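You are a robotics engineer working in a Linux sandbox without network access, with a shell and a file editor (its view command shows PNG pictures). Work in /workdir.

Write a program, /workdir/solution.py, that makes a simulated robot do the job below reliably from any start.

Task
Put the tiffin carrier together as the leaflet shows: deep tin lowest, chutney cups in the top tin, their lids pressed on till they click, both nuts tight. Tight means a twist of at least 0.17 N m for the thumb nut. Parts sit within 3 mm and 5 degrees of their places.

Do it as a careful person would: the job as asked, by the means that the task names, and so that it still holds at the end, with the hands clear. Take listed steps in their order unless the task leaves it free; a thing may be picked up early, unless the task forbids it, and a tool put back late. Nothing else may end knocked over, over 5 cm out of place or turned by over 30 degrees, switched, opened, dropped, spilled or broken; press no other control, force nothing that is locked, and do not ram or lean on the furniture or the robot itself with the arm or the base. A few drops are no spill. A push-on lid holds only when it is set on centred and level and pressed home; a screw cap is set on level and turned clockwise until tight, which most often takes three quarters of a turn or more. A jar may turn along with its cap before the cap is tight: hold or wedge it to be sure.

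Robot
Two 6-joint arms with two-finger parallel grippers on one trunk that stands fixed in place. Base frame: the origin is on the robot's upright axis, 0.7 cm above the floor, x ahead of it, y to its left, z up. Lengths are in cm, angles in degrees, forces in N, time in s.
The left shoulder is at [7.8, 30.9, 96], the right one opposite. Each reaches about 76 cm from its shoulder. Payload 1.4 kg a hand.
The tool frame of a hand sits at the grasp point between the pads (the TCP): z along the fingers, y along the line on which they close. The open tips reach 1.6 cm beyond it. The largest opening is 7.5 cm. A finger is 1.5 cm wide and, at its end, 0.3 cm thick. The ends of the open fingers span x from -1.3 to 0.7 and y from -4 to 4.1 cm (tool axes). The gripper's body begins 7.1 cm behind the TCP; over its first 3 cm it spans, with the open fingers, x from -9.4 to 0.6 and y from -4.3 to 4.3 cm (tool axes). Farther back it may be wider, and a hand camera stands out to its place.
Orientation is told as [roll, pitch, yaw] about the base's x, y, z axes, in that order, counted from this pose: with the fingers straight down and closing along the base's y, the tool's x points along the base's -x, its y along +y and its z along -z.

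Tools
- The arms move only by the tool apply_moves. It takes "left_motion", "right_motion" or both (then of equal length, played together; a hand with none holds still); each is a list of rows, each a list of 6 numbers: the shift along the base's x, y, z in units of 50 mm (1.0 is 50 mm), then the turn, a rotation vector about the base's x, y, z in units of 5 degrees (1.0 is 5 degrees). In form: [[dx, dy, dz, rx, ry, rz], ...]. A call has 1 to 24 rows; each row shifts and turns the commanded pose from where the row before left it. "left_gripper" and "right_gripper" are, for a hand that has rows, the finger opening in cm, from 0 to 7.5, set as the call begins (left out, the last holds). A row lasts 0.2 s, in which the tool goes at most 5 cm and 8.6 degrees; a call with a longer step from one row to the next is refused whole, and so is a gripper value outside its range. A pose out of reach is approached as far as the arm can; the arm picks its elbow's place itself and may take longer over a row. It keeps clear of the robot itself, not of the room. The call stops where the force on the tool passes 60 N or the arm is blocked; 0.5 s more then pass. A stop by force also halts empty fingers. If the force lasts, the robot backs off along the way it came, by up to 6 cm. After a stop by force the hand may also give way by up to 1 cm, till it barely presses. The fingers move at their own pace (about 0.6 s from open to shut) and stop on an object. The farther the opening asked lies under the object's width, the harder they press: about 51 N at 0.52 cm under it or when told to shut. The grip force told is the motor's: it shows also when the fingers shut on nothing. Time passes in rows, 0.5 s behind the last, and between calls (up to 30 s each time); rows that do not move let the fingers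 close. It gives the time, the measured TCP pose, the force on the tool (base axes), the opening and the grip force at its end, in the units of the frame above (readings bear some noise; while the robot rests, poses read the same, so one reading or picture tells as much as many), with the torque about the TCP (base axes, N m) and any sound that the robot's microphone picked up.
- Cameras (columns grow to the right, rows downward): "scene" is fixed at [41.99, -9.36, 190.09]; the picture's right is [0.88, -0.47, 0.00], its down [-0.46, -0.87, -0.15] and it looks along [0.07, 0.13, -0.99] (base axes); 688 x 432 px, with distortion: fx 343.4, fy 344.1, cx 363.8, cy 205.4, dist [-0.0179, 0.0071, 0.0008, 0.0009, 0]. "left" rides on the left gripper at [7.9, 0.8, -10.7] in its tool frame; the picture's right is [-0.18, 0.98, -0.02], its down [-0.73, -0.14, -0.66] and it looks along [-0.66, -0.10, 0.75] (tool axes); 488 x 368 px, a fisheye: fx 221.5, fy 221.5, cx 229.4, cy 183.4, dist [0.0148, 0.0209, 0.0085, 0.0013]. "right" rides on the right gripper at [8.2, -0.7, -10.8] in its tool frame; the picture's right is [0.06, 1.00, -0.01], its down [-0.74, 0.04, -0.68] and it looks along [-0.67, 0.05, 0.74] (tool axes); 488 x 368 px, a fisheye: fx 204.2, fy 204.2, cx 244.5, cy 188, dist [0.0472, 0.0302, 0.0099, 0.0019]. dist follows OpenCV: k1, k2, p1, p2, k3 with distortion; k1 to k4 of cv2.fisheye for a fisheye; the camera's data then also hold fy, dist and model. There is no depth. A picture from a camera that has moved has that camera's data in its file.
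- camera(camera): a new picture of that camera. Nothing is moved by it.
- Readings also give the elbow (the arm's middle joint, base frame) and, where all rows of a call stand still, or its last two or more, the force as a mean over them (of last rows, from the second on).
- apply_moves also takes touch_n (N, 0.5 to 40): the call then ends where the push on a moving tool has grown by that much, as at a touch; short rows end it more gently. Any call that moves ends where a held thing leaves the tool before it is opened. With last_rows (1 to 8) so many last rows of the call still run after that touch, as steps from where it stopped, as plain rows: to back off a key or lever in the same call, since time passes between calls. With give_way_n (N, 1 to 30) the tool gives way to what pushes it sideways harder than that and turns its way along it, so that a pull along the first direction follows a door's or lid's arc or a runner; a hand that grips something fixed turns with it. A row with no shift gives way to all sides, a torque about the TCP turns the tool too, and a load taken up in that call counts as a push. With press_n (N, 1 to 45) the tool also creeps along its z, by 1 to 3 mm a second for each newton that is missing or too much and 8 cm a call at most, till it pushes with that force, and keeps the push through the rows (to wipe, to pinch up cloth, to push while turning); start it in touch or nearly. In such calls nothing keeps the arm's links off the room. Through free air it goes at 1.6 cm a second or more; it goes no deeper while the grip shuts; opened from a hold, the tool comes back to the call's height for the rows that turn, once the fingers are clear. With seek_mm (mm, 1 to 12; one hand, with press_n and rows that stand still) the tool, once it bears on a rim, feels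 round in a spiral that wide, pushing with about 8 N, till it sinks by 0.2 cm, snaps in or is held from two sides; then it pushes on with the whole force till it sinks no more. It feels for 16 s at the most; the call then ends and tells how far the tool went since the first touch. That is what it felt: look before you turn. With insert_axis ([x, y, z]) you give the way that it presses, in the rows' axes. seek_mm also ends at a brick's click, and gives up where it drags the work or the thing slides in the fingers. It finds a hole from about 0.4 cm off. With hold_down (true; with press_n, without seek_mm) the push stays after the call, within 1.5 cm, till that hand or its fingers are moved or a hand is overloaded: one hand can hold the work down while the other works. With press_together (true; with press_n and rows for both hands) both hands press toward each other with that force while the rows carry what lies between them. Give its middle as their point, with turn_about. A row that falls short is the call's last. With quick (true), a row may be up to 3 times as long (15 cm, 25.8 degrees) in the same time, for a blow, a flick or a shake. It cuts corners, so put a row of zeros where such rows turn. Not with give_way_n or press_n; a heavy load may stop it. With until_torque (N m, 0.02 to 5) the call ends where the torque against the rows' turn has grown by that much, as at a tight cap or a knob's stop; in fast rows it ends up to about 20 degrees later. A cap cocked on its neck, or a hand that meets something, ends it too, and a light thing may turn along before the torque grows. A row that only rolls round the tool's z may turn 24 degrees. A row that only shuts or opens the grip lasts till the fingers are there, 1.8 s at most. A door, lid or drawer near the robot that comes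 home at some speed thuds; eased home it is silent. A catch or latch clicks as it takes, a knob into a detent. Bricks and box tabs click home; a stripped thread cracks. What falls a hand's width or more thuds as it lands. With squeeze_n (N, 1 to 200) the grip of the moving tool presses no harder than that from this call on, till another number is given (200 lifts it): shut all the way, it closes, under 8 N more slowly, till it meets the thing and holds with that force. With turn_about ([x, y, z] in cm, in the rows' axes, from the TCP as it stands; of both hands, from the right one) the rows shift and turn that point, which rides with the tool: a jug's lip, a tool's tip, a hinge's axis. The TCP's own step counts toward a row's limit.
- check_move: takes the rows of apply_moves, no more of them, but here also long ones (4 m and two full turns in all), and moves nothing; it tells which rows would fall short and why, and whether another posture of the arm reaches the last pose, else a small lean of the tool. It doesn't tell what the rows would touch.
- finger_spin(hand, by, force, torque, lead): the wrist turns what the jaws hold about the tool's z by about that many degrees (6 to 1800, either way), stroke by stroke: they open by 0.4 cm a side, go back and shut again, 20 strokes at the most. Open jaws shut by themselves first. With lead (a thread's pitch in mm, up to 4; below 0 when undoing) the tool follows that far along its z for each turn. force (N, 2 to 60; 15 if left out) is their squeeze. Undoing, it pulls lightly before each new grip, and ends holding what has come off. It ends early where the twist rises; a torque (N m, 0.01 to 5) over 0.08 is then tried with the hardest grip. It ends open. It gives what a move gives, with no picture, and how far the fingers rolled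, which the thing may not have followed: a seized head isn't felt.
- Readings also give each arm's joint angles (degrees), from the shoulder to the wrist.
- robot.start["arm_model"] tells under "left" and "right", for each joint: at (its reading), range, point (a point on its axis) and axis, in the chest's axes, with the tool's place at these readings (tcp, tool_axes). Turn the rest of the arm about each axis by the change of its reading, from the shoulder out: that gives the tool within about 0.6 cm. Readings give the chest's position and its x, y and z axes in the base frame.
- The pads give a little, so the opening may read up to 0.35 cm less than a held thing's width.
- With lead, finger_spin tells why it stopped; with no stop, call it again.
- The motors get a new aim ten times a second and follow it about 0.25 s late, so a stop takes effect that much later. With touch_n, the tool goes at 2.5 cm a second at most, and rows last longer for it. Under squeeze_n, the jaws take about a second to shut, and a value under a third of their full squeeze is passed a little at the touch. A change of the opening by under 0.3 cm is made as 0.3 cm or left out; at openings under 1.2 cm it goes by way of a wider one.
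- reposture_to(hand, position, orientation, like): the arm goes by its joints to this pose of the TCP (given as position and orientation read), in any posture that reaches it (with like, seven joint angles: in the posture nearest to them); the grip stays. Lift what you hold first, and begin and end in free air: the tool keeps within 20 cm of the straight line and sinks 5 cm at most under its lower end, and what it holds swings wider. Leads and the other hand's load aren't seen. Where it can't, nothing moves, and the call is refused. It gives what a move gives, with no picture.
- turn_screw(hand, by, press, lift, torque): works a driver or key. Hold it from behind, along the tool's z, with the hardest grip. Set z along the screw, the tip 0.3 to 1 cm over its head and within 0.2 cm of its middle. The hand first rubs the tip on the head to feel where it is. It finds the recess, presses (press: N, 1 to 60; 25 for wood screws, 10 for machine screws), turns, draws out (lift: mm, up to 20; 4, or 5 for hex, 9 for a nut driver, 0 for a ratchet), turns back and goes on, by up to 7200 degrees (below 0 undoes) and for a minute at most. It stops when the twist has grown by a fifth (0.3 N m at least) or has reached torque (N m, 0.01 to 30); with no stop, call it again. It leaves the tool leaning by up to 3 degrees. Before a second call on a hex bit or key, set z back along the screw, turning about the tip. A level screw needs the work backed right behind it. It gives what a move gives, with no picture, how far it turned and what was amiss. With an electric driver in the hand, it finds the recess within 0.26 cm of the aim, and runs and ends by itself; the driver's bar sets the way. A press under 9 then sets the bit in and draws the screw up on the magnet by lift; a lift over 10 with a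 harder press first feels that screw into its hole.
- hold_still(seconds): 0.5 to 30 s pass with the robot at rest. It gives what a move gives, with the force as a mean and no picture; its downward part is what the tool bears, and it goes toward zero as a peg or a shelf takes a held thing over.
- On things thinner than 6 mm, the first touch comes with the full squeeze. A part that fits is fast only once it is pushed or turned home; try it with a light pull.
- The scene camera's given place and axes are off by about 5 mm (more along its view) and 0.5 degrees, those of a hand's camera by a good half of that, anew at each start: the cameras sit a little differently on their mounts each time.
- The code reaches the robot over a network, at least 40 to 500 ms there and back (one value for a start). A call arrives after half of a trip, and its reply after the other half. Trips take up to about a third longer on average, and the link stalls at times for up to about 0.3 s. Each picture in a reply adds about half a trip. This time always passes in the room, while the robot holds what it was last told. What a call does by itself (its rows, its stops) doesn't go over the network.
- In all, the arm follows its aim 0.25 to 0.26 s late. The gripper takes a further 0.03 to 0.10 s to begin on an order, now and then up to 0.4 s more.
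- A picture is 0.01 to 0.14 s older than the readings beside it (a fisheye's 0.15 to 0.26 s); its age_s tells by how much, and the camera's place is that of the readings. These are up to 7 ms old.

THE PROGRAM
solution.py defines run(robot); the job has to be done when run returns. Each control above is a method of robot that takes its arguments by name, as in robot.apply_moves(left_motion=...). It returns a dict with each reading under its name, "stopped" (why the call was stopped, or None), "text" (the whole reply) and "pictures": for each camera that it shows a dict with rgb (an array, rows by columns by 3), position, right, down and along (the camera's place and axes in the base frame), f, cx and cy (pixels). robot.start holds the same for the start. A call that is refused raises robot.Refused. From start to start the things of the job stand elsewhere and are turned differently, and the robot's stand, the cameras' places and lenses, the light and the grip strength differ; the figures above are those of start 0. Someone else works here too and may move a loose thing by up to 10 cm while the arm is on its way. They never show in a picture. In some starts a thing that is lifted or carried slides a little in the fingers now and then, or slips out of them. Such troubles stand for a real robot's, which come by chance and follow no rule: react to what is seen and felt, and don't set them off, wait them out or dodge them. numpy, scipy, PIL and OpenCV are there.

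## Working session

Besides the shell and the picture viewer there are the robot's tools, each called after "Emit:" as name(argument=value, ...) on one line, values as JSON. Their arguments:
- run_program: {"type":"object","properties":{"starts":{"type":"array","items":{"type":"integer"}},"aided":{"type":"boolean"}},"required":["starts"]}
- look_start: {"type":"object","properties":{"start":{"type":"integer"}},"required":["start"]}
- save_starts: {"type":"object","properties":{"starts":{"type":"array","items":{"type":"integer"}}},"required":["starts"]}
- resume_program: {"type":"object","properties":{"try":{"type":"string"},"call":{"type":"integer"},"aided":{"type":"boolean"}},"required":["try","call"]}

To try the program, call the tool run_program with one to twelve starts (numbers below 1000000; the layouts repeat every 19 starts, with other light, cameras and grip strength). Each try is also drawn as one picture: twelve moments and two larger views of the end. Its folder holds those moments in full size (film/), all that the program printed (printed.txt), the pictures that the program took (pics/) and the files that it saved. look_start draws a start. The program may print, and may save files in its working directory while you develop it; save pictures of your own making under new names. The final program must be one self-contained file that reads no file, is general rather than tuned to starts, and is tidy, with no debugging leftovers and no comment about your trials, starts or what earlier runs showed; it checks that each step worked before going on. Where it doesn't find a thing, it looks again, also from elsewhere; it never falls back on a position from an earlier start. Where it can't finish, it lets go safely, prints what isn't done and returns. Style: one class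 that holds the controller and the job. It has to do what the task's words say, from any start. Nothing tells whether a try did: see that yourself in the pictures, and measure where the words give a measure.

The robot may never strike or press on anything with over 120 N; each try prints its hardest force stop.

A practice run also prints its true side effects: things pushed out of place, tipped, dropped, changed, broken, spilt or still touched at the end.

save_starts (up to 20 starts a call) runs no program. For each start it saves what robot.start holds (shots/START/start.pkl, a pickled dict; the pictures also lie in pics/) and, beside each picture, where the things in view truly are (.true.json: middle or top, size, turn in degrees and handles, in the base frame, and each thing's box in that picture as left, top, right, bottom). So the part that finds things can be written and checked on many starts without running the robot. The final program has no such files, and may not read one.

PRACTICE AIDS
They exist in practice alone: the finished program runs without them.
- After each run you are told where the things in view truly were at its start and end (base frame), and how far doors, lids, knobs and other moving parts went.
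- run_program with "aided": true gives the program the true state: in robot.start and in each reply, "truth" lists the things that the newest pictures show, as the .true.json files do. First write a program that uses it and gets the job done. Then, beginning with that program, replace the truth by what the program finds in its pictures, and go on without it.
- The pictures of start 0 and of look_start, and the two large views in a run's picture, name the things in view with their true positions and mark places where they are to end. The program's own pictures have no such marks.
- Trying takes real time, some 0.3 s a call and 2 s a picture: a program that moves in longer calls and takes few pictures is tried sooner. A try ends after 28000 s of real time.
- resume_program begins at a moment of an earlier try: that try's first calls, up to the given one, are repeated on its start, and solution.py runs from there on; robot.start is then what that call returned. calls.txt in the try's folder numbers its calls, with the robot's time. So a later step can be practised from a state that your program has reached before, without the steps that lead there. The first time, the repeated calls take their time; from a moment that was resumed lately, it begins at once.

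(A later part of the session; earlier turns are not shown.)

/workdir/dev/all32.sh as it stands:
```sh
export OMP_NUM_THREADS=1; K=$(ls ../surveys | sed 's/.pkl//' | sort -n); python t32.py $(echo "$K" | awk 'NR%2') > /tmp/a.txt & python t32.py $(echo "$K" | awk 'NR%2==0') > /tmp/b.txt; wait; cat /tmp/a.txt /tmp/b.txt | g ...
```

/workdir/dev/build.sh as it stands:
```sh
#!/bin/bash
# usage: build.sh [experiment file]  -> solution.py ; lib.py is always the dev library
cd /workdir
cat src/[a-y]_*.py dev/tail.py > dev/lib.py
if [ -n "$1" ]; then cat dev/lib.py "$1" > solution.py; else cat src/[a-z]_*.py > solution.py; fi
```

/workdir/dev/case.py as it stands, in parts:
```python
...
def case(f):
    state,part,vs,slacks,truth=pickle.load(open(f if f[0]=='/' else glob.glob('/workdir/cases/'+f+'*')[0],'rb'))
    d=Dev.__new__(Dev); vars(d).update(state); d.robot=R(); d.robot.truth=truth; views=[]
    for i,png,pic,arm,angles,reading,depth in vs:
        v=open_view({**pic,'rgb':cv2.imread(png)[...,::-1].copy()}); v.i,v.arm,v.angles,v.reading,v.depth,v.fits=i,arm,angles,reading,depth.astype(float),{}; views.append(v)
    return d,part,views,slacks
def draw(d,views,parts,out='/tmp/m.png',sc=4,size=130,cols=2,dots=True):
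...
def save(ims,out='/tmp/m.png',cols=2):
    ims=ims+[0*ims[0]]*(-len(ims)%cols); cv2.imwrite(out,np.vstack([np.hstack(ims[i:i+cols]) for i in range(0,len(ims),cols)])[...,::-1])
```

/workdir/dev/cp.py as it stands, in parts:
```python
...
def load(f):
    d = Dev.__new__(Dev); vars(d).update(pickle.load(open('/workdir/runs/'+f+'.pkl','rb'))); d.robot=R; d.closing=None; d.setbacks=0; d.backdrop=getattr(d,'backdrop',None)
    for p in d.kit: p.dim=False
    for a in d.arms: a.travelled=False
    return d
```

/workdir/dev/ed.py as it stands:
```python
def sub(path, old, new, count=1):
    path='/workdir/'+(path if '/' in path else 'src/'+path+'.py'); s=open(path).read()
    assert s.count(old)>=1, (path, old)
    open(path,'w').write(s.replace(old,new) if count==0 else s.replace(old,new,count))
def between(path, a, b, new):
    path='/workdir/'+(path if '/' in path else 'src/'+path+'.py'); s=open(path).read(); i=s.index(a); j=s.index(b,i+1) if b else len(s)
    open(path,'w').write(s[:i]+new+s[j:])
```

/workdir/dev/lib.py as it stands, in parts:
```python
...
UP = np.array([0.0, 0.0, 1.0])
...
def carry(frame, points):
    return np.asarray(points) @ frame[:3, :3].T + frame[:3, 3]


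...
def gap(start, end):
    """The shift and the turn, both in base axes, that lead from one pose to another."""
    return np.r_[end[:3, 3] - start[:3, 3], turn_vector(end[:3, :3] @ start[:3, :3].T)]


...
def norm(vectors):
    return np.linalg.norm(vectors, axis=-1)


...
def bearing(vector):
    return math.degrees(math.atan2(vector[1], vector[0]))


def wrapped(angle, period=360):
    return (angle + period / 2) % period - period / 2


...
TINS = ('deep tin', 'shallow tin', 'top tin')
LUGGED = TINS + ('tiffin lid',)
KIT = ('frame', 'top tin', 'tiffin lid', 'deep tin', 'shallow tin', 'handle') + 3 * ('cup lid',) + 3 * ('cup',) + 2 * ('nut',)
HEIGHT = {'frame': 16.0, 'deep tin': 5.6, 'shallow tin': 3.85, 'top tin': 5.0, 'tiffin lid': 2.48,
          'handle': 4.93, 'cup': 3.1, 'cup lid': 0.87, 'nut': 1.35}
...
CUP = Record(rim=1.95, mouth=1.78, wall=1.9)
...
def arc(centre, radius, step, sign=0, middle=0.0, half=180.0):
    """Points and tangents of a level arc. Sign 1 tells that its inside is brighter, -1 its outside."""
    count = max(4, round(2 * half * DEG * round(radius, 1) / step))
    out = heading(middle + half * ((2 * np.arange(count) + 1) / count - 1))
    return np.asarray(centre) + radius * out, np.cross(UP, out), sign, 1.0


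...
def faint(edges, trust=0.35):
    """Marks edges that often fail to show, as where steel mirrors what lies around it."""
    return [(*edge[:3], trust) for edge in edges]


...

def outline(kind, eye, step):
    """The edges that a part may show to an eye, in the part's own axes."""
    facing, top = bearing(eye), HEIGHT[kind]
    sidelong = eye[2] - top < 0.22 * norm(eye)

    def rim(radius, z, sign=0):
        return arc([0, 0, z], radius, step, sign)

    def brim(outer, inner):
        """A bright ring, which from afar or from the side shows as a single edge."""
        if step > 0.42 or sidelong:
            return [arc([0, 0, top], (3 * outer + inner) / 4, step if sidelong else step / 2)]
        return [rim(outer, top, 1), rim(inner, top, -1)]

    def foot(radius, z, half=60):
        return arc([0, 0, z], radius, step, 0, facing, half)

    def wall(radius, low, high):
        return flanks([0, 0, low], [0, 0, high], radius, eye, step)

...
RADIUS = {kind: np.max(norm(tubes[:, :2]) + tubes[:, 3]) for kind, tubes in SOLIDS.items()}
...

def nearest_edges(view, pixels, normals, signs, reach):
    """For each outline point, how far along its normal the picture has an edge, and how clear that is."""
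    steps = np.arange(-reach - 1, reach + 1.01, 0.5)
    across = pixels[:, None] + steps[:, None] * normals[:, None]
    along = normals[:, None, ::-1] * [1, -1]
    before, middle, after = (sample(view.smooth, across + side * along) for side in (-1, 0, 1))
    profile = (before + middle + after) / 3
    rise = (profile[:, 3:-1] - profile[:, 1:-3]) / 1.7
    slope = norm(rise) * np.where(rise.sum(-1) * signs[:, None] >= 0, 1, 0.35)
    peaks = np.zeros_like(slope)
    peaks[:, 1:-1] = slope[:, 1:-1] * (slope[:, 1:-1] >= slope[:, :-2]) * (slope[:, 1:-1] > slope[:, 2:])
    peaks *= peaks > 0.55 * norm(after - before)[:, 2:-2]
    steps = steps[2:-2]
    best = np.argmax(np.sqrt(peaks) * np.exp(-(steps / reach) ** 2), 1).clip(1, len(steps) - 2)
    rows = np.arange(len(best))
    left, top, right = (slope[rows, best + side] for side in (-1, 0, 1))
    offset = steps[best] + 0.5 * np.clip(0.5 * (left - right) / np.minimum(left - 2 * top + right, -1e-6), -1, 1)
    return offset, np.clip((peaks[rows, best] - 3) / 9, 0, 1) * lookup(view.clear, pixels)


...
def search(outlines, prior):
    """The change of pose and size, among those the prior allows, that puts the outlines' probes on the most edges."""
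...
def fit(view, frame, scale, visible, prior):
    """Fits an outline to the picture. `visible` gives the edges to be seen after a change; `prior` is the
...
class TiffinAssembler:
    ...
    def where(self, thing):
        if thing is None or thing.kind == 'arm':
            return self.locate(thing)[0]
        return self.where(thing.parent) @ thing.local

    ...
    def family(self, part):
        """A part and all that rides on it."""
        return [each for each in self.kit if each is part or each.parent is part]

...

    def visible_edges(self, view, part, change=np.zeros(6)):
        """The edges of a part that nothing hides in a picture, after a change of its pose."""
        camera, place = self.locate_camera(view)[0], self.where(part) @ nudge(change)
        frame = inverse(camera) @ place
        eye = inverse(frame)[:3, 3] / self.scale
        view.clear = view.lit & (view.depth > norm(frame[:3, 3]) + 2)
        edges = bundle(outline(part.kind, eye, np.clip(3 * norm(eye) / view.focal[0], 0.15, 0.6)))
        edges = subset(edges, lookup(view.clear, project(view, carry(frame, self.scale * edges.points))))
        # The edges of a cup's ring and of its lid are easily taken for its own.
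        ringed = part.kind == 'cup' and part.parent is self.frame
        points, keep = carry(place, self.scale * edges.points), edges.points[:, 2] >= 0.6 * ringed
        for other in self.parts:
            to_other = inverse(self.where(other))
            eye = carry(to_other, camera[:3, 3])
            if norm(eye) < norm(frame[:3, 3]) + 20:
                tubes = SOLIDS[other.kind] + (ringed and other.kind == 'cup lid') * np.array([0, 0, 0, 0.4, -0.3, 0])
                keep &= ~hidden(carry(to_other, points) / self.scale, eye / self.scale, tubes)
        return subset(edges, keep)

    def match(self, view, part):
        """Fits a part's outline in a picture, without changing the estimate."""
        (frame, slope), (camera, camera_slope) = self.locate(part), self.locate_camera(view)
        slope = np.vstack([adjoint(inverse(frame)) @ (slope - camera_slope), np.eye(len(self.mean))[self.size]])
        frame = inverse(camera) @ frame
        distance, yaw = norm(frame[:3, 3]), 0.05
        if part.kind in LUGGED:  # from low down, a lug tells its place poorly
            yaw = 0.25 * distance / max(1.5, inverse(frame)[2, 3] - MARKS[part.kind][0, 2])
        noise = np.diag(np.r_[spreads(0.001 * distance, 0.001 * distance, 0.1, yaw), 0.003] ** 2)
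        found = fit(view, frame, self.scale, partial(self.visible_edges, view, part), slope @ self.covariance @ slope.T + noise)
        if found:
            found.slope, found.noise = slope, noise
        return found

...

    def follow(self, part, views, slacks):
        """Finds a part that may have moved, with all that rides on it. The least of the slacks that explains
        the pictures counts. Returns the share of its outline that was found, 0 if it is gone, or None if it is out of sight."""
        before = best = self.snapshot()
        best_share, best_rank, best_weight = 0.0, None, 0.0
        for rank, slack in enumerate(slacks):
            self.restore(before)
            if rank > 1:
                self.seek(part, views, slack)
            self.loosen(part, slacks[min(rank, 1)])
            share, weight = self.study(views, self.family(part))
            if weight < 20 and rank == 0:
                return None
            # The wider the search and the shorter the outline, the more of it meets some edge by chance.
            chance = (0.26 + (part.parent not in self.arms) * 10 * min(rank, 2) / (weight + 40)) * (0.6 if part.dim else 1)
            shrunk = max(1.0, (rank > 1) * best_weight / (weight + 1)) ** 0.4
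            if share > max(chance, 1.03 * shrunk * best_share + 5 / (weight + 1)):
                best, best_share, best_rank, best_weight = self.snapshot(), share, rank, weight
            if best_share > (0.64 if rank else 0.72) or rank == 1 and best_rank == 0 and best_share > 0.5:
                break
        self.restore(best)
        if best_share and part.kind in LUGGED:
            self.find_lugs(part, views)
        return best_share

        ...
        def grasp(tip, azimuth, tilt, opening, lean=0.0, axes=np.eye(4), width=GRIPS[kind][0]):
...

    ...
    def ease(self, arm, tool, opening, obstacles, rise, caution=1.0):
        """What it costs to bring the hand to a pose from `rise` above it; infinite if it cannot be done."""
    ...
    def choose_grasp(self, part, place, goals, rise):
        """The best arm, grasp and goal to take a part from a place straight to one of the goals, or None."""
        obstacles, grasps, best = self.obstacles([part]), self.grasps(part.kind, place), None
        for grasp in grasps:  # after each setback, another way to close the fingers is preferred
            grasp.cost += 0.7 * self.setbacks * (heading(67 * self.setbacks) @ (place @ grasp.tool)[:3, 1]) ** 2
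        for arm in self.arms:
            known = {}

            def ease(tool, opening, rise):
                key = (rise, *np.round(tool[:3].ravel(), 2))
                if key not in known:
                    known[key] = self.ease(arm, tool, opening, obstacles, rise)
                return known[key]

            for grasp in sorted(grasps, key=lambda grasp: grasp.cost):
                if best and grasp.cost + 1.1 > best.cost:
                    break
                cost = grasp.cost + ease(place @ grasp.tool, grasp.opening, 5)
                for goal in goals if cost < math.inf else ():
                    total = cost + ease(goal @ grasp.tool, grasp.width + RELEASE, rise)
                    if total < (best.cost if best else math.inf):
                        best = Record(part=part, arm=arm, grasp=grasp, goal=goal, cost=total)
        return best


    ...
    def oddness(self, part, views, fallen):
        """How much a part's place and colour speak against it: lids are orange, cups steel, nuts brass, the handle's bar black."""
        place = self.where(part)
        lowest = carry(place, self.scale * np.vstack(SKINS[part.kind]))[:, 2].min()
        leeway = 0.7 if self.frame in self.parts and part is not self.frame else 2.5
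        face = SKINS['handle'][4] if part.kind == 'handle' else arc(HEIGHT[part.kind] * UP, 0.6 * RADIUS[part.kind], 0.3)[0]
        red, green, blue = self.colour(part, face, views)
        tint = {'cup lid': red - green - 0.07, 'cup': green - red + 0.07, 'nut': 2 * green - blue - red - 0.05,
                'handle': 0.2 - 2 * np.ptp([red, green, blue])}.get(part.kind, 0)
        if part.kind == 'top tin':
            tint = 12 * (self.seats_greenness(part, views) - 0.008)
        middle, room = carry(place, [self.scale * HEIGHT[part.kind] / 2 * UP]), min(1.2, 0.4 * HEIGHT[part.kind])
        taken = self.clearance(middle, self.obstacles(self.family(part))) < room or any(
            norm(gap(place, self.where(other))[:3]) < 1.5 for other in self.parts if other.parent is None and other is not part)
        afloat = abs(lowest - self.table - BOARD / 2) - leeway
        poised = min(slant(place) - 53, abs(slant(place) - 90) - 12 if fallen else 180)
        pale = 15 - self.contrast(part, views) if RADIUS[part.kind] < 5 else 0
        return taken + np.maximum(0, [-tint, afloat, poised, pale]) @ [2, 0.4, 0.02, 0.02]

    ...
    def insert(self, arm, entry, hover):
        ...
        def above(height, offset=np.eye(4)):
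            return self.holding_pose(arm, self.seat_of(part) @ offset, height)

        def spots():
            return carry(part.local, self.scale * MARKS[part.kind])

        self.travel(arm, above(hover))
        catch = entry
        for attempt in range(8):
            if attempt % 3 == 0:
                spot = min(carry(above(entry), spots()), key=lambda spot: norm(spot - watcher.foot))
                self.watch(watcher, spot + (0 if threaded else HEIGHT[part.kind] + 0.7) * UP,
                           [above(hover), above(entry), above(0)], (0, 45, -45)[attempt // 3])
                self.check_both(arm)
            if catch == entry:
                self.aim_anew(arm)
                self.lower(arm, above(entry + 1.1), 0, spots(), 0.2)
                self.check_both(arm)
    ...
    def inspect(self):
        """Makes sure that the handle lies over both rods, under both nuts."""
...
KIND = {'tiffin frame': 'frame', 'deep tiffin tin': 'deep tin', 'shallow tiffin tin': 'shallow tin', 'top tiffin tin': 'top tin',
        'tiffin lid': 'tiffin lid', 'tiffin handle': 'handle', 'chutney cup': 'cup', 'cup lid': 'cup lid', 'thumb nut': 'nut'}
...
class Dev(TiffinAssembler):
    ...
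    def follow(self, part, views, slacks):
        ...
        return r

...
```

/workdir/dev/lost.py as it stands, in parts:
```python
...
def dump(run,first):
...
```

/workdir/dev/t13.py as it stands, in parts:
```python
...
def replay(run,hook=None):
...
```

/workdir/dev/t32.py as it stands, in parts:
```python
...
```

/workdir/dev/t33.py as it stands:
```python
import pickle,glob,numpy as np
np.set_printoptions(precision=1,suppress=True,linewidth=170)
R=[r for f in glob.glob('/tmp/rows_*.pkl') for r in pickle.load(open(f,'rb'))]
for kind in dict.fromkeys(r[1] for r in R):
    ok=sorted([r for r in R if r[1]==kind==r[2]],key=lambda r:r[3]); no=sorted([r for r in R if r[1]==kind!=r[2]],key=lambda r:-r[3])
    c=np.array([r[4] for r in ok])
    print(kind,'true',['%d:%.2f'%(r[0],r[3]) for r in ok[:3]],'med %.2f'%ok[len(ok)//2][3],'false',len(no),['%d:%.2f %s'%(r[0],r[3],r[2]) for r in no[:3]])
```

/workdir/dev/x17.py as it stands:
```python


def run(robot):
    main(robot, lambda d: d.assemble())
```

```bash
cd /workdir; ps aux | grep replay | head; sleep 30; ls cases | cut -c1-12 | uniq -c | tr '\n' ' '; cat /tmp/r1.txt /tmp/r2.txt; sed -n '/def tie_in/,$p' src/d_estimate.py; sed -n 1,58p src/c_vision.py
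```

```text
agent    13692  0.0  0.0   4320  2680 ?        S    05:30   0:00 grep replay
     93 038_start133      98 038_start134       1 disc_030_sta     def tie_in(self, view, parts):
        """Corrects an arm by its picture of parts at rest. In a new posture it may be much farther off than reckoned."""
        before, best, best_share = self.snapshot(), None, -1
        for factor in (0, 4, 12):
            self.restore(before)
            self.covariance[view.arm.drift, view.arm.drift] += (factor * DRIFT) ** 2
            share, weight = self.study([view], parts)
            if share > 1.1 * best_share + 0.02 + 5 / (weight + 10):
                best, best_share = self.snapshot(), max(share, 0.2)
            if best_share > 0.56:
                break
        self.restore(best)

    def look(self, arms, but=None):
        """Pictures from the arms' cameras, tied in by the parts that no hand has touched."""
        views = [self.take_picture(arm) for arm in arms]
        resting = [part for part in self.parts if part.parent not in self.arms and part is not but]
        for view in views:
            if view.arm.travelled:
                self.tie_in(view, resting)
                self.mask_robot(view)
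            else:
                self.study([view], [part for part in resting if part not in self.family(self.frame)])
            view.arm.travelled = False
        return views
# ---------------------------------------------------------------- pictures

def open_view(picture):
    """A picture with its lens, and the maps that the outline fits work on."""
    rgb = np.asarray(picture['rgb'])
    view = Record(rgb=rgb, fisheye=picture.get('model') == 'fisheye', dist=picture['dist'],
                  focal=np.array([picture['f'], picture['fy']]), centre=np.array([picture['cx'], picture['cy']]),
                  smooth=cv2.GaussianBlur(rgb.astype(np.float32), (0, 0), 0.7))
    axes = np.array([picture['right'], picture['down'], picture['along']]).T
    view.given = pose(picture['position'], Rotation.from_matrix(axes).as_matrix())
    unlit = cv2.morphologyEx((rgb.max(2) < 6).astype(np.uint8), cv2.MORPH_OPEN, np.ones((5, 5)))
    glare = cv2.erode((rgb.min(2) > 240).astype(np.uint8), np.ones((7, 7)))
    view.lit = cv2.dilate(unlit, np.ones((7, 7))) + glare == 0
    view.lit[:3] = view.lit[-3:] = view.lit[:, :3] = view.lit[:, -3:] = False
    across, down = (cv2.Sobel(view.smooth, cv2.CV_32F, *order) / 8 for order in ((1, 0), (0, 1)))
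    slopes = np.stack([norm(across * math.cos(a) + down * math.sin(a)) for a in np.arange(8) * math.pi / 8])
    slopes = slopes / (slopes.max(0) + 6)
    view.slopes = np.stack([cv2.GaussianBlur(layer, (0, 0), 1.0) for layer in slopes ** 3 - np.mean(slopes ** 3, 0)])
    return view


def project(view, points):
    """Pixels of points given in the camera's axes."""
    k = view.dist
    if view.fisheye:
        radius = np.hypot(points[..., 0], points[..., 1]) + 1e-9
        angle = np.arctan2(radius, points[..., 2]).clip(0, 1.6)
        square = angle ** 2
        scale = angle * (1 + square * (k[0] + square * (k[1] + square * (k[2] + square * k[3])))) / radius
        return points[..., :2] * scale[..., None] * view.focal + view.centre
    x, y = (np.clip(points[..., axis] / np.maximum(points[..., 2], 1e-3), -3, 3) for axis in (0, 1))
    square = x * x + y * y
    scale = 1 + square * (k[0] + square * (k[1] + square * k[4]))
    return np.stack([x * scale + 2 * k[2] * x * y + k[3] * (square + 2 * x * x),
                     y * scale + 2 * k[3] * x * y + k[2] * (square + 2 * y * y)], -1) * view.focal + view.centre


def lookup(layer, pixels):
    index = np.rint(pixels).astype(int)
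    return layer[index[..., 1].clip(0, layer.shape[0] - 1), index[..., 0].clip(0, layer.shape[1] - 1)]


def sample(image, pixels):
    pixels = pixels.astype(np.float32)
    return cv2.remap(image, pixels[..., 0], pixels[..., 1], cv2.INTER_LINEAR, borderMode=cv2.BORDER_REPLICATE)


def cover(view, mask, points):
    """Marks the hull of these points, given in the camera's axes."""
    points = points[points[:, 2] > -0.1 * norm(points)]
    if len(points) > 2:
        cv2.fillConvexPoly(mask, cv2.convexHull(np.rint(project(view, points)).astype(np.int32)), 1)


def bundle(edges):
    """Edges as arrays over all their points. The ends are the points out at the rods, which tell a part's yaw."""
    points, tangents, signs, trust = zip(*edges)
    curves = np.repeat(np.arange(len(edges)), [len(curve) for curve in points])
```

```bash
cd /workdir/dev; cat > t93.py <<'EOF'
"""benchmark of follow over the cases: t93.py variant half [pattern]"""
from case import *
import lib,sys,variants
var,half=sys.argv[1],int(sys.argv[2]); variants.apply(lib,var); out={}
def err(d,p):
    c=carry(d.where(p),[0,0,HEIGHT[p.kind]*d.scale/2]); ts=[t for t in d.robot.truth if KIND.get(t['name'])==p.kind]
    if not ts: return np.full(4,np.nan)
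    t=min(ts,key=lambda t:norm(c-t['centre'])); return np.r_[c-t['centre'],wrapped(bearing(d.where(p)[:3,0])-t['yaw'],180)*(RADIUS[p.kind]>5)]
import re
for f in [f for f in sorted(glob.glob('/workdir/cases/038*')) if re.search(sys.argv[3],f)][half::2]:
    d,p,vs,sl=case(f); d.say=lambda *a:None
    s=d.follow(p,vs,sl); ref=[err(d,q) for q in d.parts if q not in d.family(p) and q.parent not in d.arms]; ref=[r for r in ref if np.isfinite(r[0])]
    held=p.parent in d.arms; near=norm(gap(d.where(p),d.where(d.frame))[:2])<9 and p is not d.frame
    e=err(d,p)-(err(d,d.frame) if near else np.median(ref,0) if ref else 0)*np.array([1,1,1,0])
    out[f[15:-4]]=(p.kind,'held' if held else 'table' if p.parent is None else 'on',s,e,d.shares)
pickle.dump(out,open(f'/tmp/t93_{var}_{half}.pkl','wb'))
EOF
cat > t94.py <<'EOF'
import pickle,sys,numpy as np
np.set_printoptions(precision=2,suppress=True,linewidth=170)
D={v:{k:x for h in (0,1) for k,x in pickle.load(open(f'/tmp/t93_{v}_{h}.pkl','rb')).items()} for v in sys.argv[1:]}
keys=set.intersection(*[set(d) for d in D.values()]); A=next(iter(D.values()))
for g in sorted({A[k][:2] for k in keys}):
    ks=[k for k in keys if A[k][:2]==g]; line=f'{g[0]:11s} {g[1]:5s} {len(ks):3d}'
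    for v,d in D.items():
        s=np.array([d[k][2] for k in ks if d[k][2] is not None]); e=np.array([d[k][3] for k in ks]); e=e[np.isfinite(e[:,0])]; r=np.hypot(e[:,0],e[:,1])
        if len(s) and len(r): line+=f' | s {np.percentile(s,5):.2f} {np.median(s):.2f} F{(s==0).sum()} xy {np.median(r):.2f} {np.percentile(r,90):.2f} B{(r>.6).sum()}'+(f' y {np.percentile(abs(e[:,3]),90):.1f} B{(abs(e[:,3])>3).sum()}' if e[:,3].any() else '')
    print(line)
EOF
cat > variants.py <<'EOF'
import inspect
def patch(lib,f,old,new):
    import textwrap
    o=lib.TiffinAssembler if hasattr(lib.TiffinAssembler,f) else lib
    src=getattr(getattr(o,f),'_src',None) or inspect.getsource(getattr(o,f)); assert old in src,(f,old)
    src=src.replace(old,new); ns={}; exec(textwrap.dedent(src),vars(lib),ns); ns[f]._src=src; setattr(o,f,ns[f])
def apply(lib,v):
    if 'A' in v: patch(lib,'nearest_edges',"norm(rise) * np.where(rise.sum(-1) * signs[:, None] >= 0, 1, 0.35)","norm(rise - 0.65 * (rise.mean(-1) * (rise.sum(-1) * signs[:, None] < 0))[..., None])")
EOF
sleep 560; ls ../cases | cut -c1-12 | uniq -c | tr '\n' ' '
```

```text
    172 038_start133     168 038_start134     176 038_start135     173 038_start136     178 038_start137     182 038_start138     174 038_start139     174 038_start140     129 038_start141     174 038_start142     180 038_start143       1 disc_030_sta 
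```

```bash
cd /workdir/dev; cat /tmp/r?.txt; ps aux | grep -c "replay.py"; cat > b93.sh <<'EOF'
#!/bin/bash
pat=$1; shift
for v in "$@"; do for h in 0 1; do OMP_NUM_THREADS=1 python t93.py $v $h "$pat" 2>&1 | tail -3 & done; wait; done
EOF
time bash b93.sh "" o A; python t94.py o A
```

```text
Setback: not found: cup lid
Setback: the top tin does not sit right
Setback: stopped in row 6 (left hand): the held thing left the tool; the commanded pose is now the measured one
1
cup         held  125 | s 0.32 0.56 F0 xy 0.10 0.22 B0 | s 0.34 0.56 F0 xy 0.10 0.22 B0
cup         on     33 | s 0.39 0.56 F0 xy 0.10 0.16 B0 | s 0.40 0.56 F0 xy 0.10 0.16 B0
cup         table 120 | s 0.18 0.56 F6 xy 0.09 0.27 B9 | s 0.21 0.57 F5 xy 0.09 0.26 B9
cup lid     held  157 | s 0.50 0.65 F0 xy 0.10 0.19 B0 | s 0.50 0.65 F0 xy 0.10 0.19 B0
cup lid     on     32 | s 0.68 0.75 F0 xy 0.07 0.12 B0 | s 0.68 0.75 F0 xy 0.07 0.12 B0
cup lid     table  86 | s 0.62 0.71 F1 xy 0.07 0.15 B1 | s 0.62 0.71 F1 xy 0.07 0.15 B1
deep tin    held   50 | s 0.52 0.63 F0 xy 0.10 0.20 B0 y 0.8 B0 | s 0.52 0.64 F0 xy 0.10 0.20 B0 y 0.8 B0
deep tin    on     11 | s 0.43 0.52 F0 xy 0.09 0.18 B0 y 0.9 B0 | s 0.44 0.53 F0 xy 0.09 0.18 B0 y 0.9 B0
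deep tin    table  24 | s 0.58 0.65 F1 xy 0.14 0.28 B1 y 0.4 B0 | s 0.58 0.65 F0 xy 0.14 0.28 B1 y 0.4 B0
frame       held   22 | s 0.60 0.71 F0 xy 0.10 0.17 B0 y 0.6 B0 | s 0.60 0.71 F0 xy 0.10 0.17 B0 y 0.6 B0
frame       table 800 | s 0.40 0.54 F0 xy 0.11 0.25 B6 y 0.9 B1 | s 0.41 0.55 F0 xy 0.11 0.25 B6 y 0.9 B1
handle      held   36 | s 0.55 0.63 F0 xy 0.09 0.20 B0 y 1.1 B0 | s 0.55 0.63 F0 xy 0.09 0.20 B0 y 1.1 B0
handle      on      9 | s 0.57 0.65 F0 xy 0.11 0.15 B0 y 0.5 B0 | s 0.57 0.65 F0 xy 0.11 0.15 B0 y 0.5 B0
handle      table  18 | s 0.70 0.76 F0 xy 0.15 0.35 B0 y 0.8 B0 | s 0.70 0.76 F0 xy 0.15 0.35 B0 y 0.8 B0
nut         held   53 | s 0.40 0.57 F0 xy 0.12 0.27 B0 | s 0.40 0.57 F0 xy 0.12 0.27 B0
nut         on     11 | s 0.40 0.51 F0 xy 0.08 0.11 B0 | s 0.40 0.51 F0 xy 0.08 0.11 B0
nut         table  40 | s 0.47 0.59 F0 xy 0.12 0.27 B0 | s 0.47 0.59 F0 xy 0.12 0.27 B0
shallow tin held   55 | s 0.43 0.60 F0 xy 0.11 0.26 B0 y 2.1 B1 | s 0.44 0.61 F0 xy 0.11 0.26 B0 y 2.3 B1
shallow tin on     17 | s 0.41 0.54 F0 xy 0.14 0.28 B0 y 0.6 B0 | s 0.45 0.54 F0 xy 0.14 0.28 B0 y 0.6 B0
shallow tin table  24 | s 0.42 0.64 F0 xy 0.14 0.39 B0 y 0.7 B0 | s 0.45 0.65 F0 xy 0.14 0.37 B0 y 0.7 B0
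tiffin lid  held   36 | s 0.46 0.59 F0 xy 0.12 0.25 B0 y 0.9 B1 | s 0.46 0.59 F0 xy 0.12 0.25 B0 y 0.9 B1
tiffin lid  on      9 | s 0.53 0.62 F0 xy 0.08 0.11 B0 y 0.6 B0 | s 0.53 0.62 F0 xy 0.08 0.11 B0 y 0.6 B0
tiffin lid  table  18 | s 0.57 0.74 F0 xy 0.18 0.39 B0 y 0.4 B0 | s 0.57 0.74 F0 xy 0.18 0.39 B0 y 0.4 B0
top tin     held   52 | s 0.48 0.62 F0 xy 0.10 0.31 B1 y 4.1 B6 | s 0.48 0.63 F0 xy 0.10 0.31 B1 y 4.1 B6
top tin     on     17 | s 0.43 0.53 F0 xy 0.07 0.18 B0 y 0.8 B0 | s 0.46 0.55 F0 xy 0.07 0.18 B0 y 0.8 B0
top tin     table  25 | s 0.41 0.65 F0 xy 0.19 0.28 B1 y 66.4 B5 | s 0.42 0.66 F0 xy 0.19 0.28 B1 y 66.8 B5
real	8m43.974s
user	16m26.858s
sys	0m10.357s
```

```bash
cd /workdir/dev; cat > t95.py <<'EOF'
from case import *
import sys
v=sys.argv[1]
D={k:x for h in (0,1) for k,x in pickle.load(open(f'/tmp/t93_{v}_{h}.pkl','rb')).items()}
ks=sorted([k for k in D if D[k][:2]==('cup','table') and D[k][2] is not None and (D[k][2]<.45 or norm(D[k][3][:3])>.5)])
for k in ks: print(k[9:],D[k][4],D[k][3][:3])
if sys.argv[2:]:
    ims=[]
    for k in sys.argv[2:]:
        d,p,vs,sl=case('038_start'+k+'_cup.'); ims+=draw(d,vs[:1],[p],None,4,80,dots=False)
    save(ims,cols=4)
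EOF
rm -f /tmp/m.png; OMP_NUM_THREADS=1 python t95.py A 141_0092 141_0106 141_0116 143_0093 143_0107 143_0657
```

```text
134_0091_cup ['0.44/91', '0.46/86', '0.45/91', '0.44/85'] [-0.02  0.03  0.08]
134_0101_cup ['0.40/106', '0.41/106', '0.41/106', '0.41/107'] [-0.02  0.04  0.09]
134_0139_cup ['0.40/102', '0.40/102', '0.42/107', '0.42/108'] [0.05 0.09 0.37]
135_0053_cup ['0.38/105', '0.40/105', '0.38/106', '0.39/105'] [ 0.06 -0.18  0.  ]
135_0091_cup ['0.30/106', '0.31/98', '0.28/105', '0.31/106'] [-0.01  0.01  0.21]
135_0596_cup ['0.43/122', '0.44/122', '0.44/120', '0.44/122'] [-0.07 -0.01 -0.02]
137_0043_cup ['0.36/96', '0.39/90', '0.38/91', '0.37/96'] [ 0.06 -0.02  0.03]
137_0052_cup ['0.38/114', '0.41/107', '0.40/113', '0.38/112'] [0.06 0.02 0.09]
137_0096_cup ['0.31/98', '0.35/91', '0.35/96', '0.35/94'] [ 0.02 -0.04  0.09]
137_0105_cup ['0.35/112', '0.38/105', '0.37/109', '0.38/110'] [ 0.02 -0.05  0.1 ]
139_0633_cup ['0.25/96', '0.31/96', '0.31/90', '0.33/94'] [-0.12 -0.1   0.07]
139_0647_cup ['0.30/96', '0.29/89', '0.35/99', '0.37/99'] [-0.1   0.04  0.5 ]
139_0651_cup ['0.36/88', '0.37/96', '0.35/96', '0.36/94'] [-0.1  -0.15  0.35]
139_0661_cup ['0.35/110', '0.38/110', '0.38/112', '0.38/103'] [-0.11 -0.19  0.32]
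139_0696_cup ['0.32/107', '0.34/112', '0.36/112', '0.36/110'] [-0.05 -0.14  0.36]
140_0092_cup ['0.38/96', '0.41/96', '0.42/99', '0.42/91'] [-0.13  0.11  0.13]
140_0101_cup ['0.39/112', '0.40/112', '0.40/113', '0.40/113'] [-0.13  0.09  0.11]
140_0137_cup ['0.41/105', '0.41/105', '0.37/110', '0.38/106'] [-0.15  0.2   0.37]
140_0681_cup ['0.38/99', '0.38/93', '0.43/96', '0.43/95'] [-0.11  0.14  0.08]
140_0689_cup ['0.33/109', '0.35/103', '0.36/110', '0.35/106'] [-0.12  0.17  0.09]
141_0092_cup ['0.25/101', '0.28/101', '0.23/100', '0.25/99'] [-0.05  0.07  0.23]
141_0106_cup ['0.41/99', '0.44/93', '0.42/99', '0.44/99'] [-0.02  0.03  0.18]
141_0116_cup ['0.26/114', '0.30/109', '0.31/113', '0.55/102'] [ 2.63 -2.37  0.5 ]
141_0174_cup ['0.35/101', '0.33/95', '0.34/101', '0.33/95'] [-0.07 -0.01  0.07]
141_0183_cup ['0.40/116', '0.39/116', '0.41/115', '0.39/116'] [-0.11 -0.03  0.07]
141_0704_cup ['0.03/102', '0.01/102', '0.50/107', '0.48/106'] [ 2.54 -3.92 -0.97]
141_0707_cup ['0.38/88', '0.47/103', '0.45/109', '0.46/108'] [ 2.58 -3.69 -1.09]
141_0717_cup ['0.02/26', '0.32/112', '0.32/121', '0.33/115'] [ 2.54 -3.72 -1.53]
141_0777_cup ['0.21/101', '0.30/104', '0.41/108', '0.44/114'] [ 3.34 -4.22 -1.73]
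141_0786_cup ['0.42/71', '0.52/106', '0.50/129', '0.50/127'] [ 3.13 -4.26 -1.87]
142_0043_cup ['0.36/93', '0.37/91', '0.39/94', '0.38/94'] [ 0.04 -0.03  0.17]
142_0052_cup ['0.39/108', '0.42/107', '0.44/104', '0.41/108'] [ 0.02 -0.06  0.17]
143_0093_cup ['0.25/91', '0.24/85', '0.25/91', '0.26/91'] [-0.08  0.02  0.12]
143_0107_cup ['0.20/91', '0.22/85', '0.20/88', '0.21/93'] [-0.    0.05 -0.05]
143_0116_cup ['0.00/107', '0.00/107', '0.00/108', '0.00/102'] [ 1.81  6.34 -0.06]
143_0131_cup ['0.21/78', '0.26/88', '0.29/88', '0.30/76'] [ 0.76 -0.53 -1.14]
143_0135_cup ['0.03/89', '0.21/87', '0.21/81', '0.25/90'] [ 0.93 -0.71 -1.39]
143_0145_cup ['0.15/102', '0.17/100', '0.29/105', '0.23/103'] [ 0.02 -0.45  0.15]
143_0175_cup ['0.27/104', '0.33/65', '0.25/109', '0.25/107'] [-0.03  0.47  0.66]
143_0511_cup ['0.44/96', '0.47/90', '0.42/96', '0.36/91'] [-0.01 -0.03  0.07]
143_0657_cup ['0.19/93', '0.20/88', '0.20/93', '0.21/93'] [ 0.15 -0.04 -0.03]
143_0671_cup ['0.22/94', '0.24/85', '0.24/94', '0.27/95'] [ 0.24  0.03 -0.22]
143_0680_cup ['0.34/102', '0.35/102', '0.33/106', '0.35/108'] [0.16 0.03 0.2 ]
```

View /tmp/m.png

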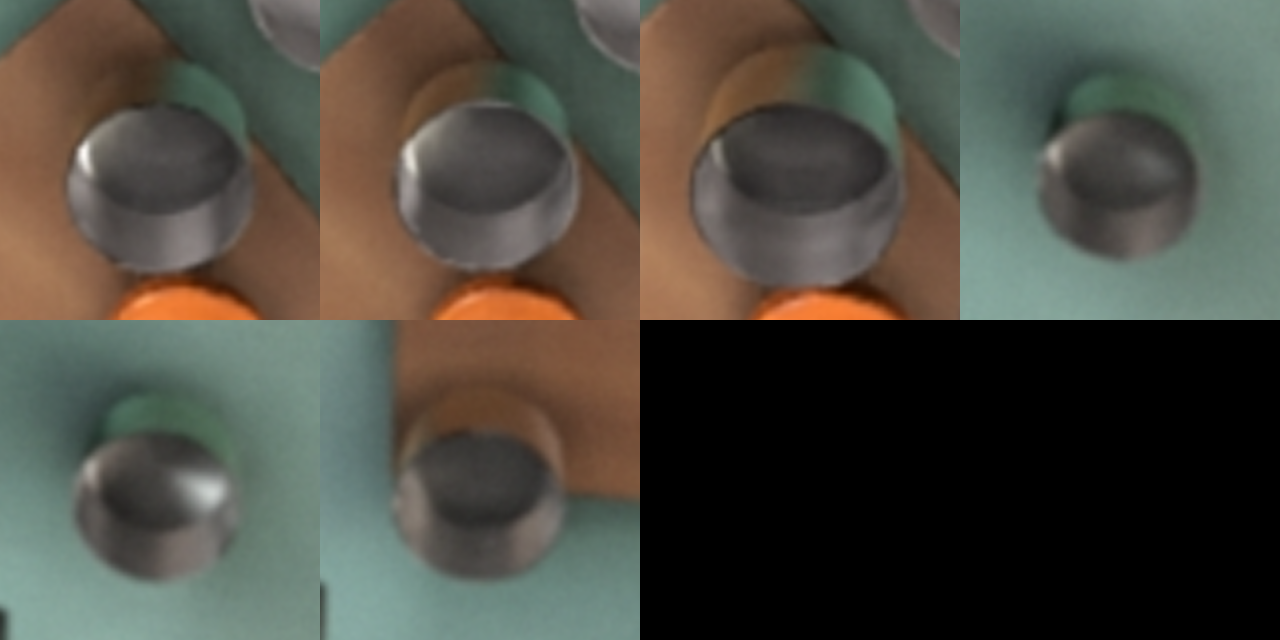

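```bash
cd /workdir/dev; cat >> variants.py <<'EOF'
    old="return brim(CUP.rim, CUP.mouth) + faint([foot(CUP.wall, 0)] + wall(CUP.wall, 0.2, top - 0.3), 0.6)"
    rest=" + faint([foot(CUP.wall, 0)] + wall(CUP.wall, 0.2, top - 0.3), 0.6)"
    far="brim(CUP.rim, CUP.mouth) if step > 0.42 or sidelong else "
    if 'B' in v: patch(lib,'outline',old,"return ("+far+"[rim(CUP.rim, top)] + faint([rim(CUP.mouth, top, -1)], 0.5))"+rest)
    if 'C' in v: patch(lib,'outline',old,"return ("+far+"[rim(CUP.rim, top)] + faint([rim(CUP.mouth, top, -1), arc(0.15 * UP, CUP.mouth, step, 0, facing + 180, 70)], 0.5))"+rest)
    if 'D' in v: patch(lib,'outline',old,"return ("+far+"[arc(top * UP, CUP.rim - 0.02, 0.7 * step)] + faint([rim(CUP.mouth, top, -1), arc(0.15 * UP, CUP.mouth, step, 0, facing + 180, 70)], 0.5))"+rest)
    if 'E' in v: patch(lib,'outline',old,"return ("+far+"[rim(CUP.rim - 0.04, top)] + faint([rim(CUP.rim, top, 1), rim(CUP.mouth, top, -1), arc(0.15 * UP, CUP.mouth, step, 0, facing + 180, 70)], 0.5))"+rest)
EOF
time bash b93.sh "_cup\." AB AC AD AE; python t94.py A AB AC; python t94.py  AD AE;  OMP_NUM_THREADS=1 python t95.py AD
```

```text
cup         held  125 | s 0.34 0.56 F0 xy 0.10 0.22 B0 | s 0.42 0.57 F0 xy 0.11 0.24 B1 | s 0.39 0.55 F0 xy 0.11 0.24 B1
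cup         on     33 | s 0.40 0.56 F0 xy 0.10 0.16 B0 | s 0.41 0.56 F0 xy 0.09 0.17 B0 | s 0.41 0.56 F0 xy 0.09 0.17 B0
cup         table 120 | s 0.21 0.57 F5 xy 0.09 0.26 B9 | s 0.33 0.53 F1 xy 0.09 0.37 B7 | s 0.34 0.52 F1 xy 0.10 0.34 B6
cup         held  125 | s 0.44 0.59 F0 xy 0.11 0.24 B0 | s 0.42 0.58 F0 xy 0.11 0.23 B0
cup         on     33 | s 0.44 0.56 F0 xy 0.10 0.17 B1 | s 0.44 0.56 F0 xy 0.10 0.18 B2
cup         table 120 | s 0.37 0.57 F1 xy 0.10 0.39 B8 | s 0.35 0.55 F1 xy 0.10 0.28 B8
135_0091_cup ['0.42/105', '0.42/102', '0.42/109', '0.43/107'] [-0.01  0.02  0.3 ]
135_0516_cup ['0.47/102', '0.50/102', '0.57/97', '0.55/97'] [ 0.39  0.09 -0.69]
135_0669_cup ['0.49/142', '0.56/107', '0.64/137'] [ 0.6   0.13 -0.08]
137_0145_cup ['0.47/112', '0.46/96', '0.53/113', '0.54/113'] [ 0.4  -0.16 -0.58]
137_0640_cup ['0.46/105', '0.51/105', '0.57/102', '0.53/102'] [ 0.4   0.15 -0.78]
137_0649_cup ['0.46/119', '0.49/112', '0.53/115', '0.53/116'] [ 0.31  0.19 -0.6 ]
138_0471_cup ['0.42/93', '0.44/88', '0.57/91', '0.56/91'] [ 0.38  0.07 -0.58]
139_0696_cup ['0.42/113', '0.41/113', '0.43/119', '0.44/117'] [-0.06 -0.14  0.52]
141_0092_cup ['0.37/106', '0.38/107', '0.41/99', '0.41/105'] [-0.02  0.05  0.24]
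141_0116_cup ['0.44/121', '0.44/113', '0.46/119', '0.45/119'] [-0.03 -0.    0.22]
141_0174_cup ['0.40/107', '0.41/101', '0.42/105', '0.42/106'] [-0.07 -0.02  0.07]
141_0636_cup ['0.49/127', '0.53/111', '0.66/121'] [ 0.31 -0.44 -0.27]
141_0704_cup ['0.06/104', '0.03/101', '0.59/105', '0.59/106'] [ 2.62 -3.94 -1.03]
141_0707_cup ['0.44/85', '0.55/96', '0.55/105', '0.54/107'] [ 2.54 -3.68 -1.07]
141_0717_cup ['0.05/21', '0.40/105', '0.41/112', '0.40/114'] [ 2.49 -3.7  -1.51]
141_0777_cup ['0.27/99', '0.38/102', '0.58/109', '0.56/112'] [ 3.14 -4.2  -1.59]
141_0786_cup ['0.44/67', '0.64/105', '0.62/120', '0.60/126'] [ 3.04 -4.25 -1.83]
143_0093_cup ['0.42/96', '0.43/90', '0.46/94', '0.46/95'] [-0.1  -0.01  0.12]
143_0107_cup ['0.34/96', '0.38/89', '0.37/96', '0.36/94'] [-0.05  0.01  0.01]
143_0116_cup ['0.00/114', '0.00/114', '0.00/109', '0.02/100'] [ 1.81  6.34 -0.06]
143_0131_cup ['0.44/77', '0.46/92', '0.45/97', '0.44/97'] [ 0.1  -0.26 -0.35]
143_0135_cup ['0.05/91', '0.27/86', '0.31/93', '0.32/89'] [ 0.25 -0.63 -0.99]
143_0145_cup ['0.24/103', '0.26/101', '0.40/114', '0.43/90'] [-0.03 -0.27  0.23]
143_0175_cup ['0.35/111', '0.36/63', '0.38/108', '0.37/113'] [-0.01  0.28  0.6 ]
143_0511_cup ['0.41/103', '0.43/97', '0.42/98', '0.44/97'] [-0.01 -0.04  0.07]
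143_0657_cup ['0.34/97', '0.36/93', '0.36/97', '0.35/97'] [ 0.16 -0.04 -0.03]
143_0671_cup ['0.36/100', '0.41/88', '0.39/102', '0.39/102'] [ 0.18 -0.07 -0.04]
real	1m23.077s
user	2m36.169s
sys	0m3.476s
```

```bash
cd /workdir/dev; cat >> variants.py <<'EOF'
    if 'F' in v or 'G' in v or 'H' in v:
        patch(lib,'outline',"def outline(kind, eye, step):","def outline(kind, eye, step, dull=False):")
        patch(lib,'outline',"if step > 0.42 or sidelong:","if dull or step > 0.42 or sidelong:")
        if 'H' in v: patch(lib,'outline',old,old+" + dull * faint([arc(0.15 * UP, CUP.mouth, step, 0, facing + 180, 70)], 0.6)")
        patch(lib,'visible_edges',"change=np.zeros(6)):","change=np.zeros(6), dull=False):")
        patch(lib,'visible_edges',"0.15, 0.6)))","0.15, 0.6), dull))")
        patch(lib,'match',"        if found:\n","""        if found and found.share < 0.45 and part.kind in %s and part.parent is not self.frame:
            dull = fit(view, frame, self.scale, partial(self.visible_edges, view, part, dull=True), slope @ self.covariance @ slope.T + noise)
            if dull and 0.8 * dull.share > found.share:
                found, dull.share = dull, 0.8 * dull.share
        if found:
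""" % ("('cup',) + TINS" if 'G' in v else "('cup',)"))
EOF
time bash b93.sh "_cup\." AF AH; python t94.py A AF AH;  OMP_NUM_THREADS=1 python t95.py AH
```

```text
cup         held  125 | s 0.34 0.56 F0 xy 0.10 0.22 B0 | s 0.41 0.57 F0 xy 0.10 0.22 B0 | s 0.41 0.57 F0 xy 0.10 0.22 B0
cup         on     33 | s 0.40 0.56 F0 xy 0.10 0.16 B0 | s 0.40 0.56 F0 xy 0.10 0.16 B0 | s 0.40 0.56 F0 xy 0.10 0.16 B0
cup         table 120 | s 0.21 0.57 F5 xy 0.09 0.26 B9 | s 0.38 0.58 F1 xy 0.09 0.30 B7 | s 0.37 0.57 F1 xy 0.09 0.23 B7
134_0091_cup ['0.44/91', '0.46/86', '0.45/91', '0.44/85'] [-0.02  0.03  0.08]
135_0091_cup ['0.41/112', '0.43/110', '0.41/114', '0.41/116'] [ 0.   -0.    0.21]
135_0596_cup ['0.43/122', '0.44/122', '0.44/120', '0.44/122'] [-0.07 -0.01 -0.02]
137_0043_cup ['0.43/108', '0.46/103', '0.48/107', '0.47/107'] [ 0.06 -0.02  0.03]
137_0096_cup ['0.37/109', '0.44/101', '0.46/102', '0.46/106'] [0.07 0.09 0.01]
139_0696_cup ['0.45/118', '0.47/118', '0.42/124', '0.42/118'] [-0.09 -0.08  0.13]
140_0137_cup ['0.43/118', '0.43/117', '0.47/118', '0.45/101'] [-0.09  0.17  0.42]
141_0092_cup ['0.37/112', '0.39/112', '0.36/111', '0.39/110'] [-0.01  0.06  0.24]
141_0106_cup ['0.41/99', '0.44/93', '0.42/99', '0.44/99'] [-0.02  0.03  0.18]
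141_0116_cup ['0.44/127', '0.46/121', '0.45/125', '0.55/102'] [ 2.63 -2.37  0.5 ]
141_0174_cup ['0.36/112', '0.38/107', '0.40/112', '0.37/112'] [-0.07 -0.02  0.06]
141_0704_cup ['0.05/104', '0.03/105', '0.50/107', '0.48/106'] [ 2.54 -3.92 -0.97]
141_0707_cup ['0.38/88', '0.47/103', '0.45/109', '0.46/108'] [ 2.58 -3.69 -1.09]
141_0717_cup ['0.02/26', '0.38/118', '0.39/123', '0.41/116'] [ 2.51 -3.71 -1.51]
141_0777_cup ['0.26/103', '0.35/106', '0.56/110', '0.44/114'] [ 3.26 -4.2  -1.68]
141_0786_cup ['0.42/71', '0.52/106', '0.50/129', '0.50/127'] [ 3.13 -4.26 -1.87]
143_0093_cup ['0.38/101', '0.40/96', '0.37/98', '0.40/101'] [-0.1  -0.01  0.12]
143_0107_cup ['0.31/101', '0.35/96', '0.33/95', '0.32/98'] [-0.05  0.   -0.01]
143_0116_cup ['0.00/107', '0.00/107', '0.00/121', '0.00/102'] [ 1.81  6.34 -0.06]
143_0131_cup ['0.40/80', '0.43/97', '0.36/93', '0.39/96'] [ 0.12 -0.27 -0.44]
143_0135_cup ['0.14/94', '0.27/89', '0.27/93', '0.33/96'] [-0.37  0.03 -0.85]
143_0145_cup ['0.23/107', '0.28/105', '0.50/103', '0.39/121'] [ 0.13 -0.46  0.23]
143_0175_cup ['0.32/123', '0.44/73', '0.34/122', '0.37/113'] [0.03 0.28 0.45]
143_0511_cup ['0.44/96', '0.47/90', '0.42/96', '0.37/96'] [-0.01 -0.03  0.07]
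143_0657_cup ['0.32/102', '0.33/102', '0.31/103', '0.32/101'] [ 0.15 -0.03 -0.03]
143_0671_cup ['0.33/104', '0.38/92', '0.36/102', '0.36/106'] [ 0.18 -0.07 -0.05]
real	0m43.639s
user	1m22.789s
sys	0m1.635s
```

```bash
cd /workdir/dev; cat > e.py <<'EOF'
from ed import *
sub('c_vision', "    slope = norm(rise) * np.where(rise.sum(-1) * signs[:, None] >= 0, 1, 0.35)\n",
 "    brighter = rise.mean(-1, keepdims=True)\n    slope = norm(rise - 0.65 * brighter * (brighter * signs[:, None, None] < 0))\n")
sub('b_shapes', '''def outline(kind, eye, step):
    """The edges that a part may show to an eye, in the part's own axes."""''', '''def outline(kind, eye, step, dull=False):
    """The edges that a part may show to an eye, in the part's own axes. Steel is dull where it mirrors no light."""''')
sub('b_shapes', "if step > 0.42 or sidelong:", "if dull or sidelong or step > 0.42:")
sub('b_shapes', "        return brim(CUP.rim, CUP.mouth) + faint([foot(CUP.wall, 0)] + wall(CUP.wall, 0.2, top - 0.3), 0.6)",
"""        floor = [arc(0.15 * UP, CUP.mouth, step, 0, facing + 180, 70)] if dull else []
        return brim(CUP.rim, CUP.mouth) + faint([foot(CUP.wall, 0)] + wall(CUP.wall, 0.2, top - 0.3) + floor, 0.6)""")
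sub('d_estimate', "change=np.zeros(6)):\n        \"\"\"The edges", "change=np.zeros(6), dull=False):\n        \"\"\"The edges")
sub('d_estimate', "0.15, 0.6)))", "0.15, 0.6), dull))")
sub('d_estimate', """        found = fit(view, frame, self.scale, partial(self.visible_edges, view, part), slope @ self.covariance @ slope.T + noise)
""", """        visible, prior = partial(self.visible_edges, view, part), slope @ self.covariance @ slope.T + noise
        found = fit(view, frame, self.scale, visible, prior)
        if found and found.share < 0.45 and part.kind == 'cup' and part.parent is not self.frame:
            dull = fit(view, frame, self.scale, partial(visible, dull=True), prior)
            if dull and 0.8 * dull.share > found.share:
                found, dull.share = dull, 0.8 * dull.share
""")
sub('d_estimate', """    def follow(self, part, views, slacks):""", '''    def crowded(self, part):
        """Tells whether a part seems to be where another one is: any other on the table, one of its kind on the carrier."""
        for other in self.parts:
            if other is not part and other.parent is part.parent and (part.parent is None or other.kind == part.kind):
                apart = RADIUS[part.kind] + RADIUS[other.kind]
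                if norm((part.local - other.local)[:2, 3]) < (0.7 * apart if apart < 5 else 1.5):
                    return True
        return False

    def follow(self, part, views, slacks):''')
sub('d_estimate', "1.03 * shrunk * best_share + 5 / (weight + 1)):", "1.03 * shrunk * best_share + 5 / (weight + 1)) and not (rank and self.crowded(part)):")
sub('g_survey', """ < room or any(
            norm(gap(place, self.where(other))[:3]) < 1.5 for other in self.parts if other.parent is None and other is not part)
""", """ < room or self.crowded(part)
""")
sub('f_grasp', """                cost = grasp.cost + ease(place @ grasp.tool, grasp.opening, 5)
""", """                # The shut fingers count too, lest they take a neighbour along.
                cost = grasp.cost + max(ease(place @ grasp.tool, opening, 5) for opening in (grasp.opening, 0.9 * grasp.width))
""")
sub('f_grasp', "key = (rise, *np.round", "key = (opening, rise, *np.round")
sub('h_handle', "        for attempt in range(8):\n            if attempt % 3", "        for attempt in range(6 if threaded else 8):\n            if attempt % 3")
EOF
python e.py; cd ..; bash dev/build.sh dev/x17.py; cd dev; bash b93.sh "_(cup|cuplid|nut)\." n; python t94.py o n; bash all32.sh 2>&1 | tail -40 | cut -c1-170
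```

```text
cup         held  125 | s 0.32 0.56 F0 xy 0.10 0.22 B0 | s 0.41 0.57 F0 xy 0.10 0.22 B0
cup         on     33 | s 0.39 0.56 F0 xy 0.10 0.16 B0 | s 0.40 0.56 F0 xy 0.10 0.16 B0
cup         table 120 | s 0.18 0.56 F6 xy 0.09 0.27 B9 | s 0.33 0.57 F3 xy 0.09 0.22 B6
cup lid     held  157 | s 0.50 0.65 F0 xy 0.10 0.19 B0 | s 0.50 0.65 F0 xy 0.10 0.19 B0
cup lid     on     32 | s 0.68 0.75 F0 xy 0.07 0.12 B0 | s 0.68 0.75 F0 xy 0.07 0.12 B0
cup lid     table  86 | s 0.62 0.71 F1 xy 0.07 0.15 B1 | s 0.62 0.71 F1 xy 0.07 0.15 B1
nut         held   53 | s 0.40 0.57 F0 xy 0.12 0.27 B0 | s 0.40 0.57 F0 xy 0.12 0.27 B0
nut         on     11 | s 0.40 0.51 F0 xy 0.08 0.11 B0 | s 0.40 0.51 F0 xy 0.08 0.11 B0
nut         table  40 | s 0.47 0.59 F0 xy 0.12 0.27 B0 | s 0.47 0.59 F0 xy 0.12 0.27 B0
1 24s 18 0.71/11206;3 24s 18 0.72/10042;6 33s 30 0.63/10488;11 35s 45 0.65/11088;19 20s 17 0.70/10946;21 36s 29 0.62/10268 nut is nut yaw -0 tilt 2/9;23 39s 44 0.66/10295
frame true ['26:0.61', '21:0.61', '2:0.63'] med 0.67 false 58 ['1:0.38 -', '9:0.36 -', '1:0.35 -']
top tin true ['23:0.63', '25:0.65', '19:0.65'] med 0.69 false 5 ['21:0.42 shallow tin', '19:0.42 shallow tin', '2:0.40 shallow tin']
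tiffin lid true ['25:0.49', '23:0.51', '6:0.59'] med 0.73 false 28 ['6:0.32 shallow tin', '9:0.17 -', '23:0.14 -']
deep tin true ['23:0.60', '22:0.61', '12:0.64'] med 0.69 false 14 ['23:0.40 shallow tin', '22:0.37 shallow tin', '22:0.19 -']
shallow tin true ['6:0.54', '11:0.61', '22:0.62'] med 0.70 false 14 ['6:0.20 -', '6:0.18 -', '11:0.16 -']
handle true ['23:0.66', '20:0.68', '1:0.70'] med 0.77 false 0 []
cup lid true ['25:0.65', '12:0.69', '25:0.70'] med 0.81 false 0 []
cup true ['27:0.56', '11:0.60', '26:0.60'] med 0.72 false 34 ['26:0.29 -', '11:0.25 nut', '26:0.18 -']
nut true ['23:0.49', '23:0.49', '5:0.53'] med 0.68 false 48 ['11:0.41 -', '21:0.33 -', '9:0.30 -']
```

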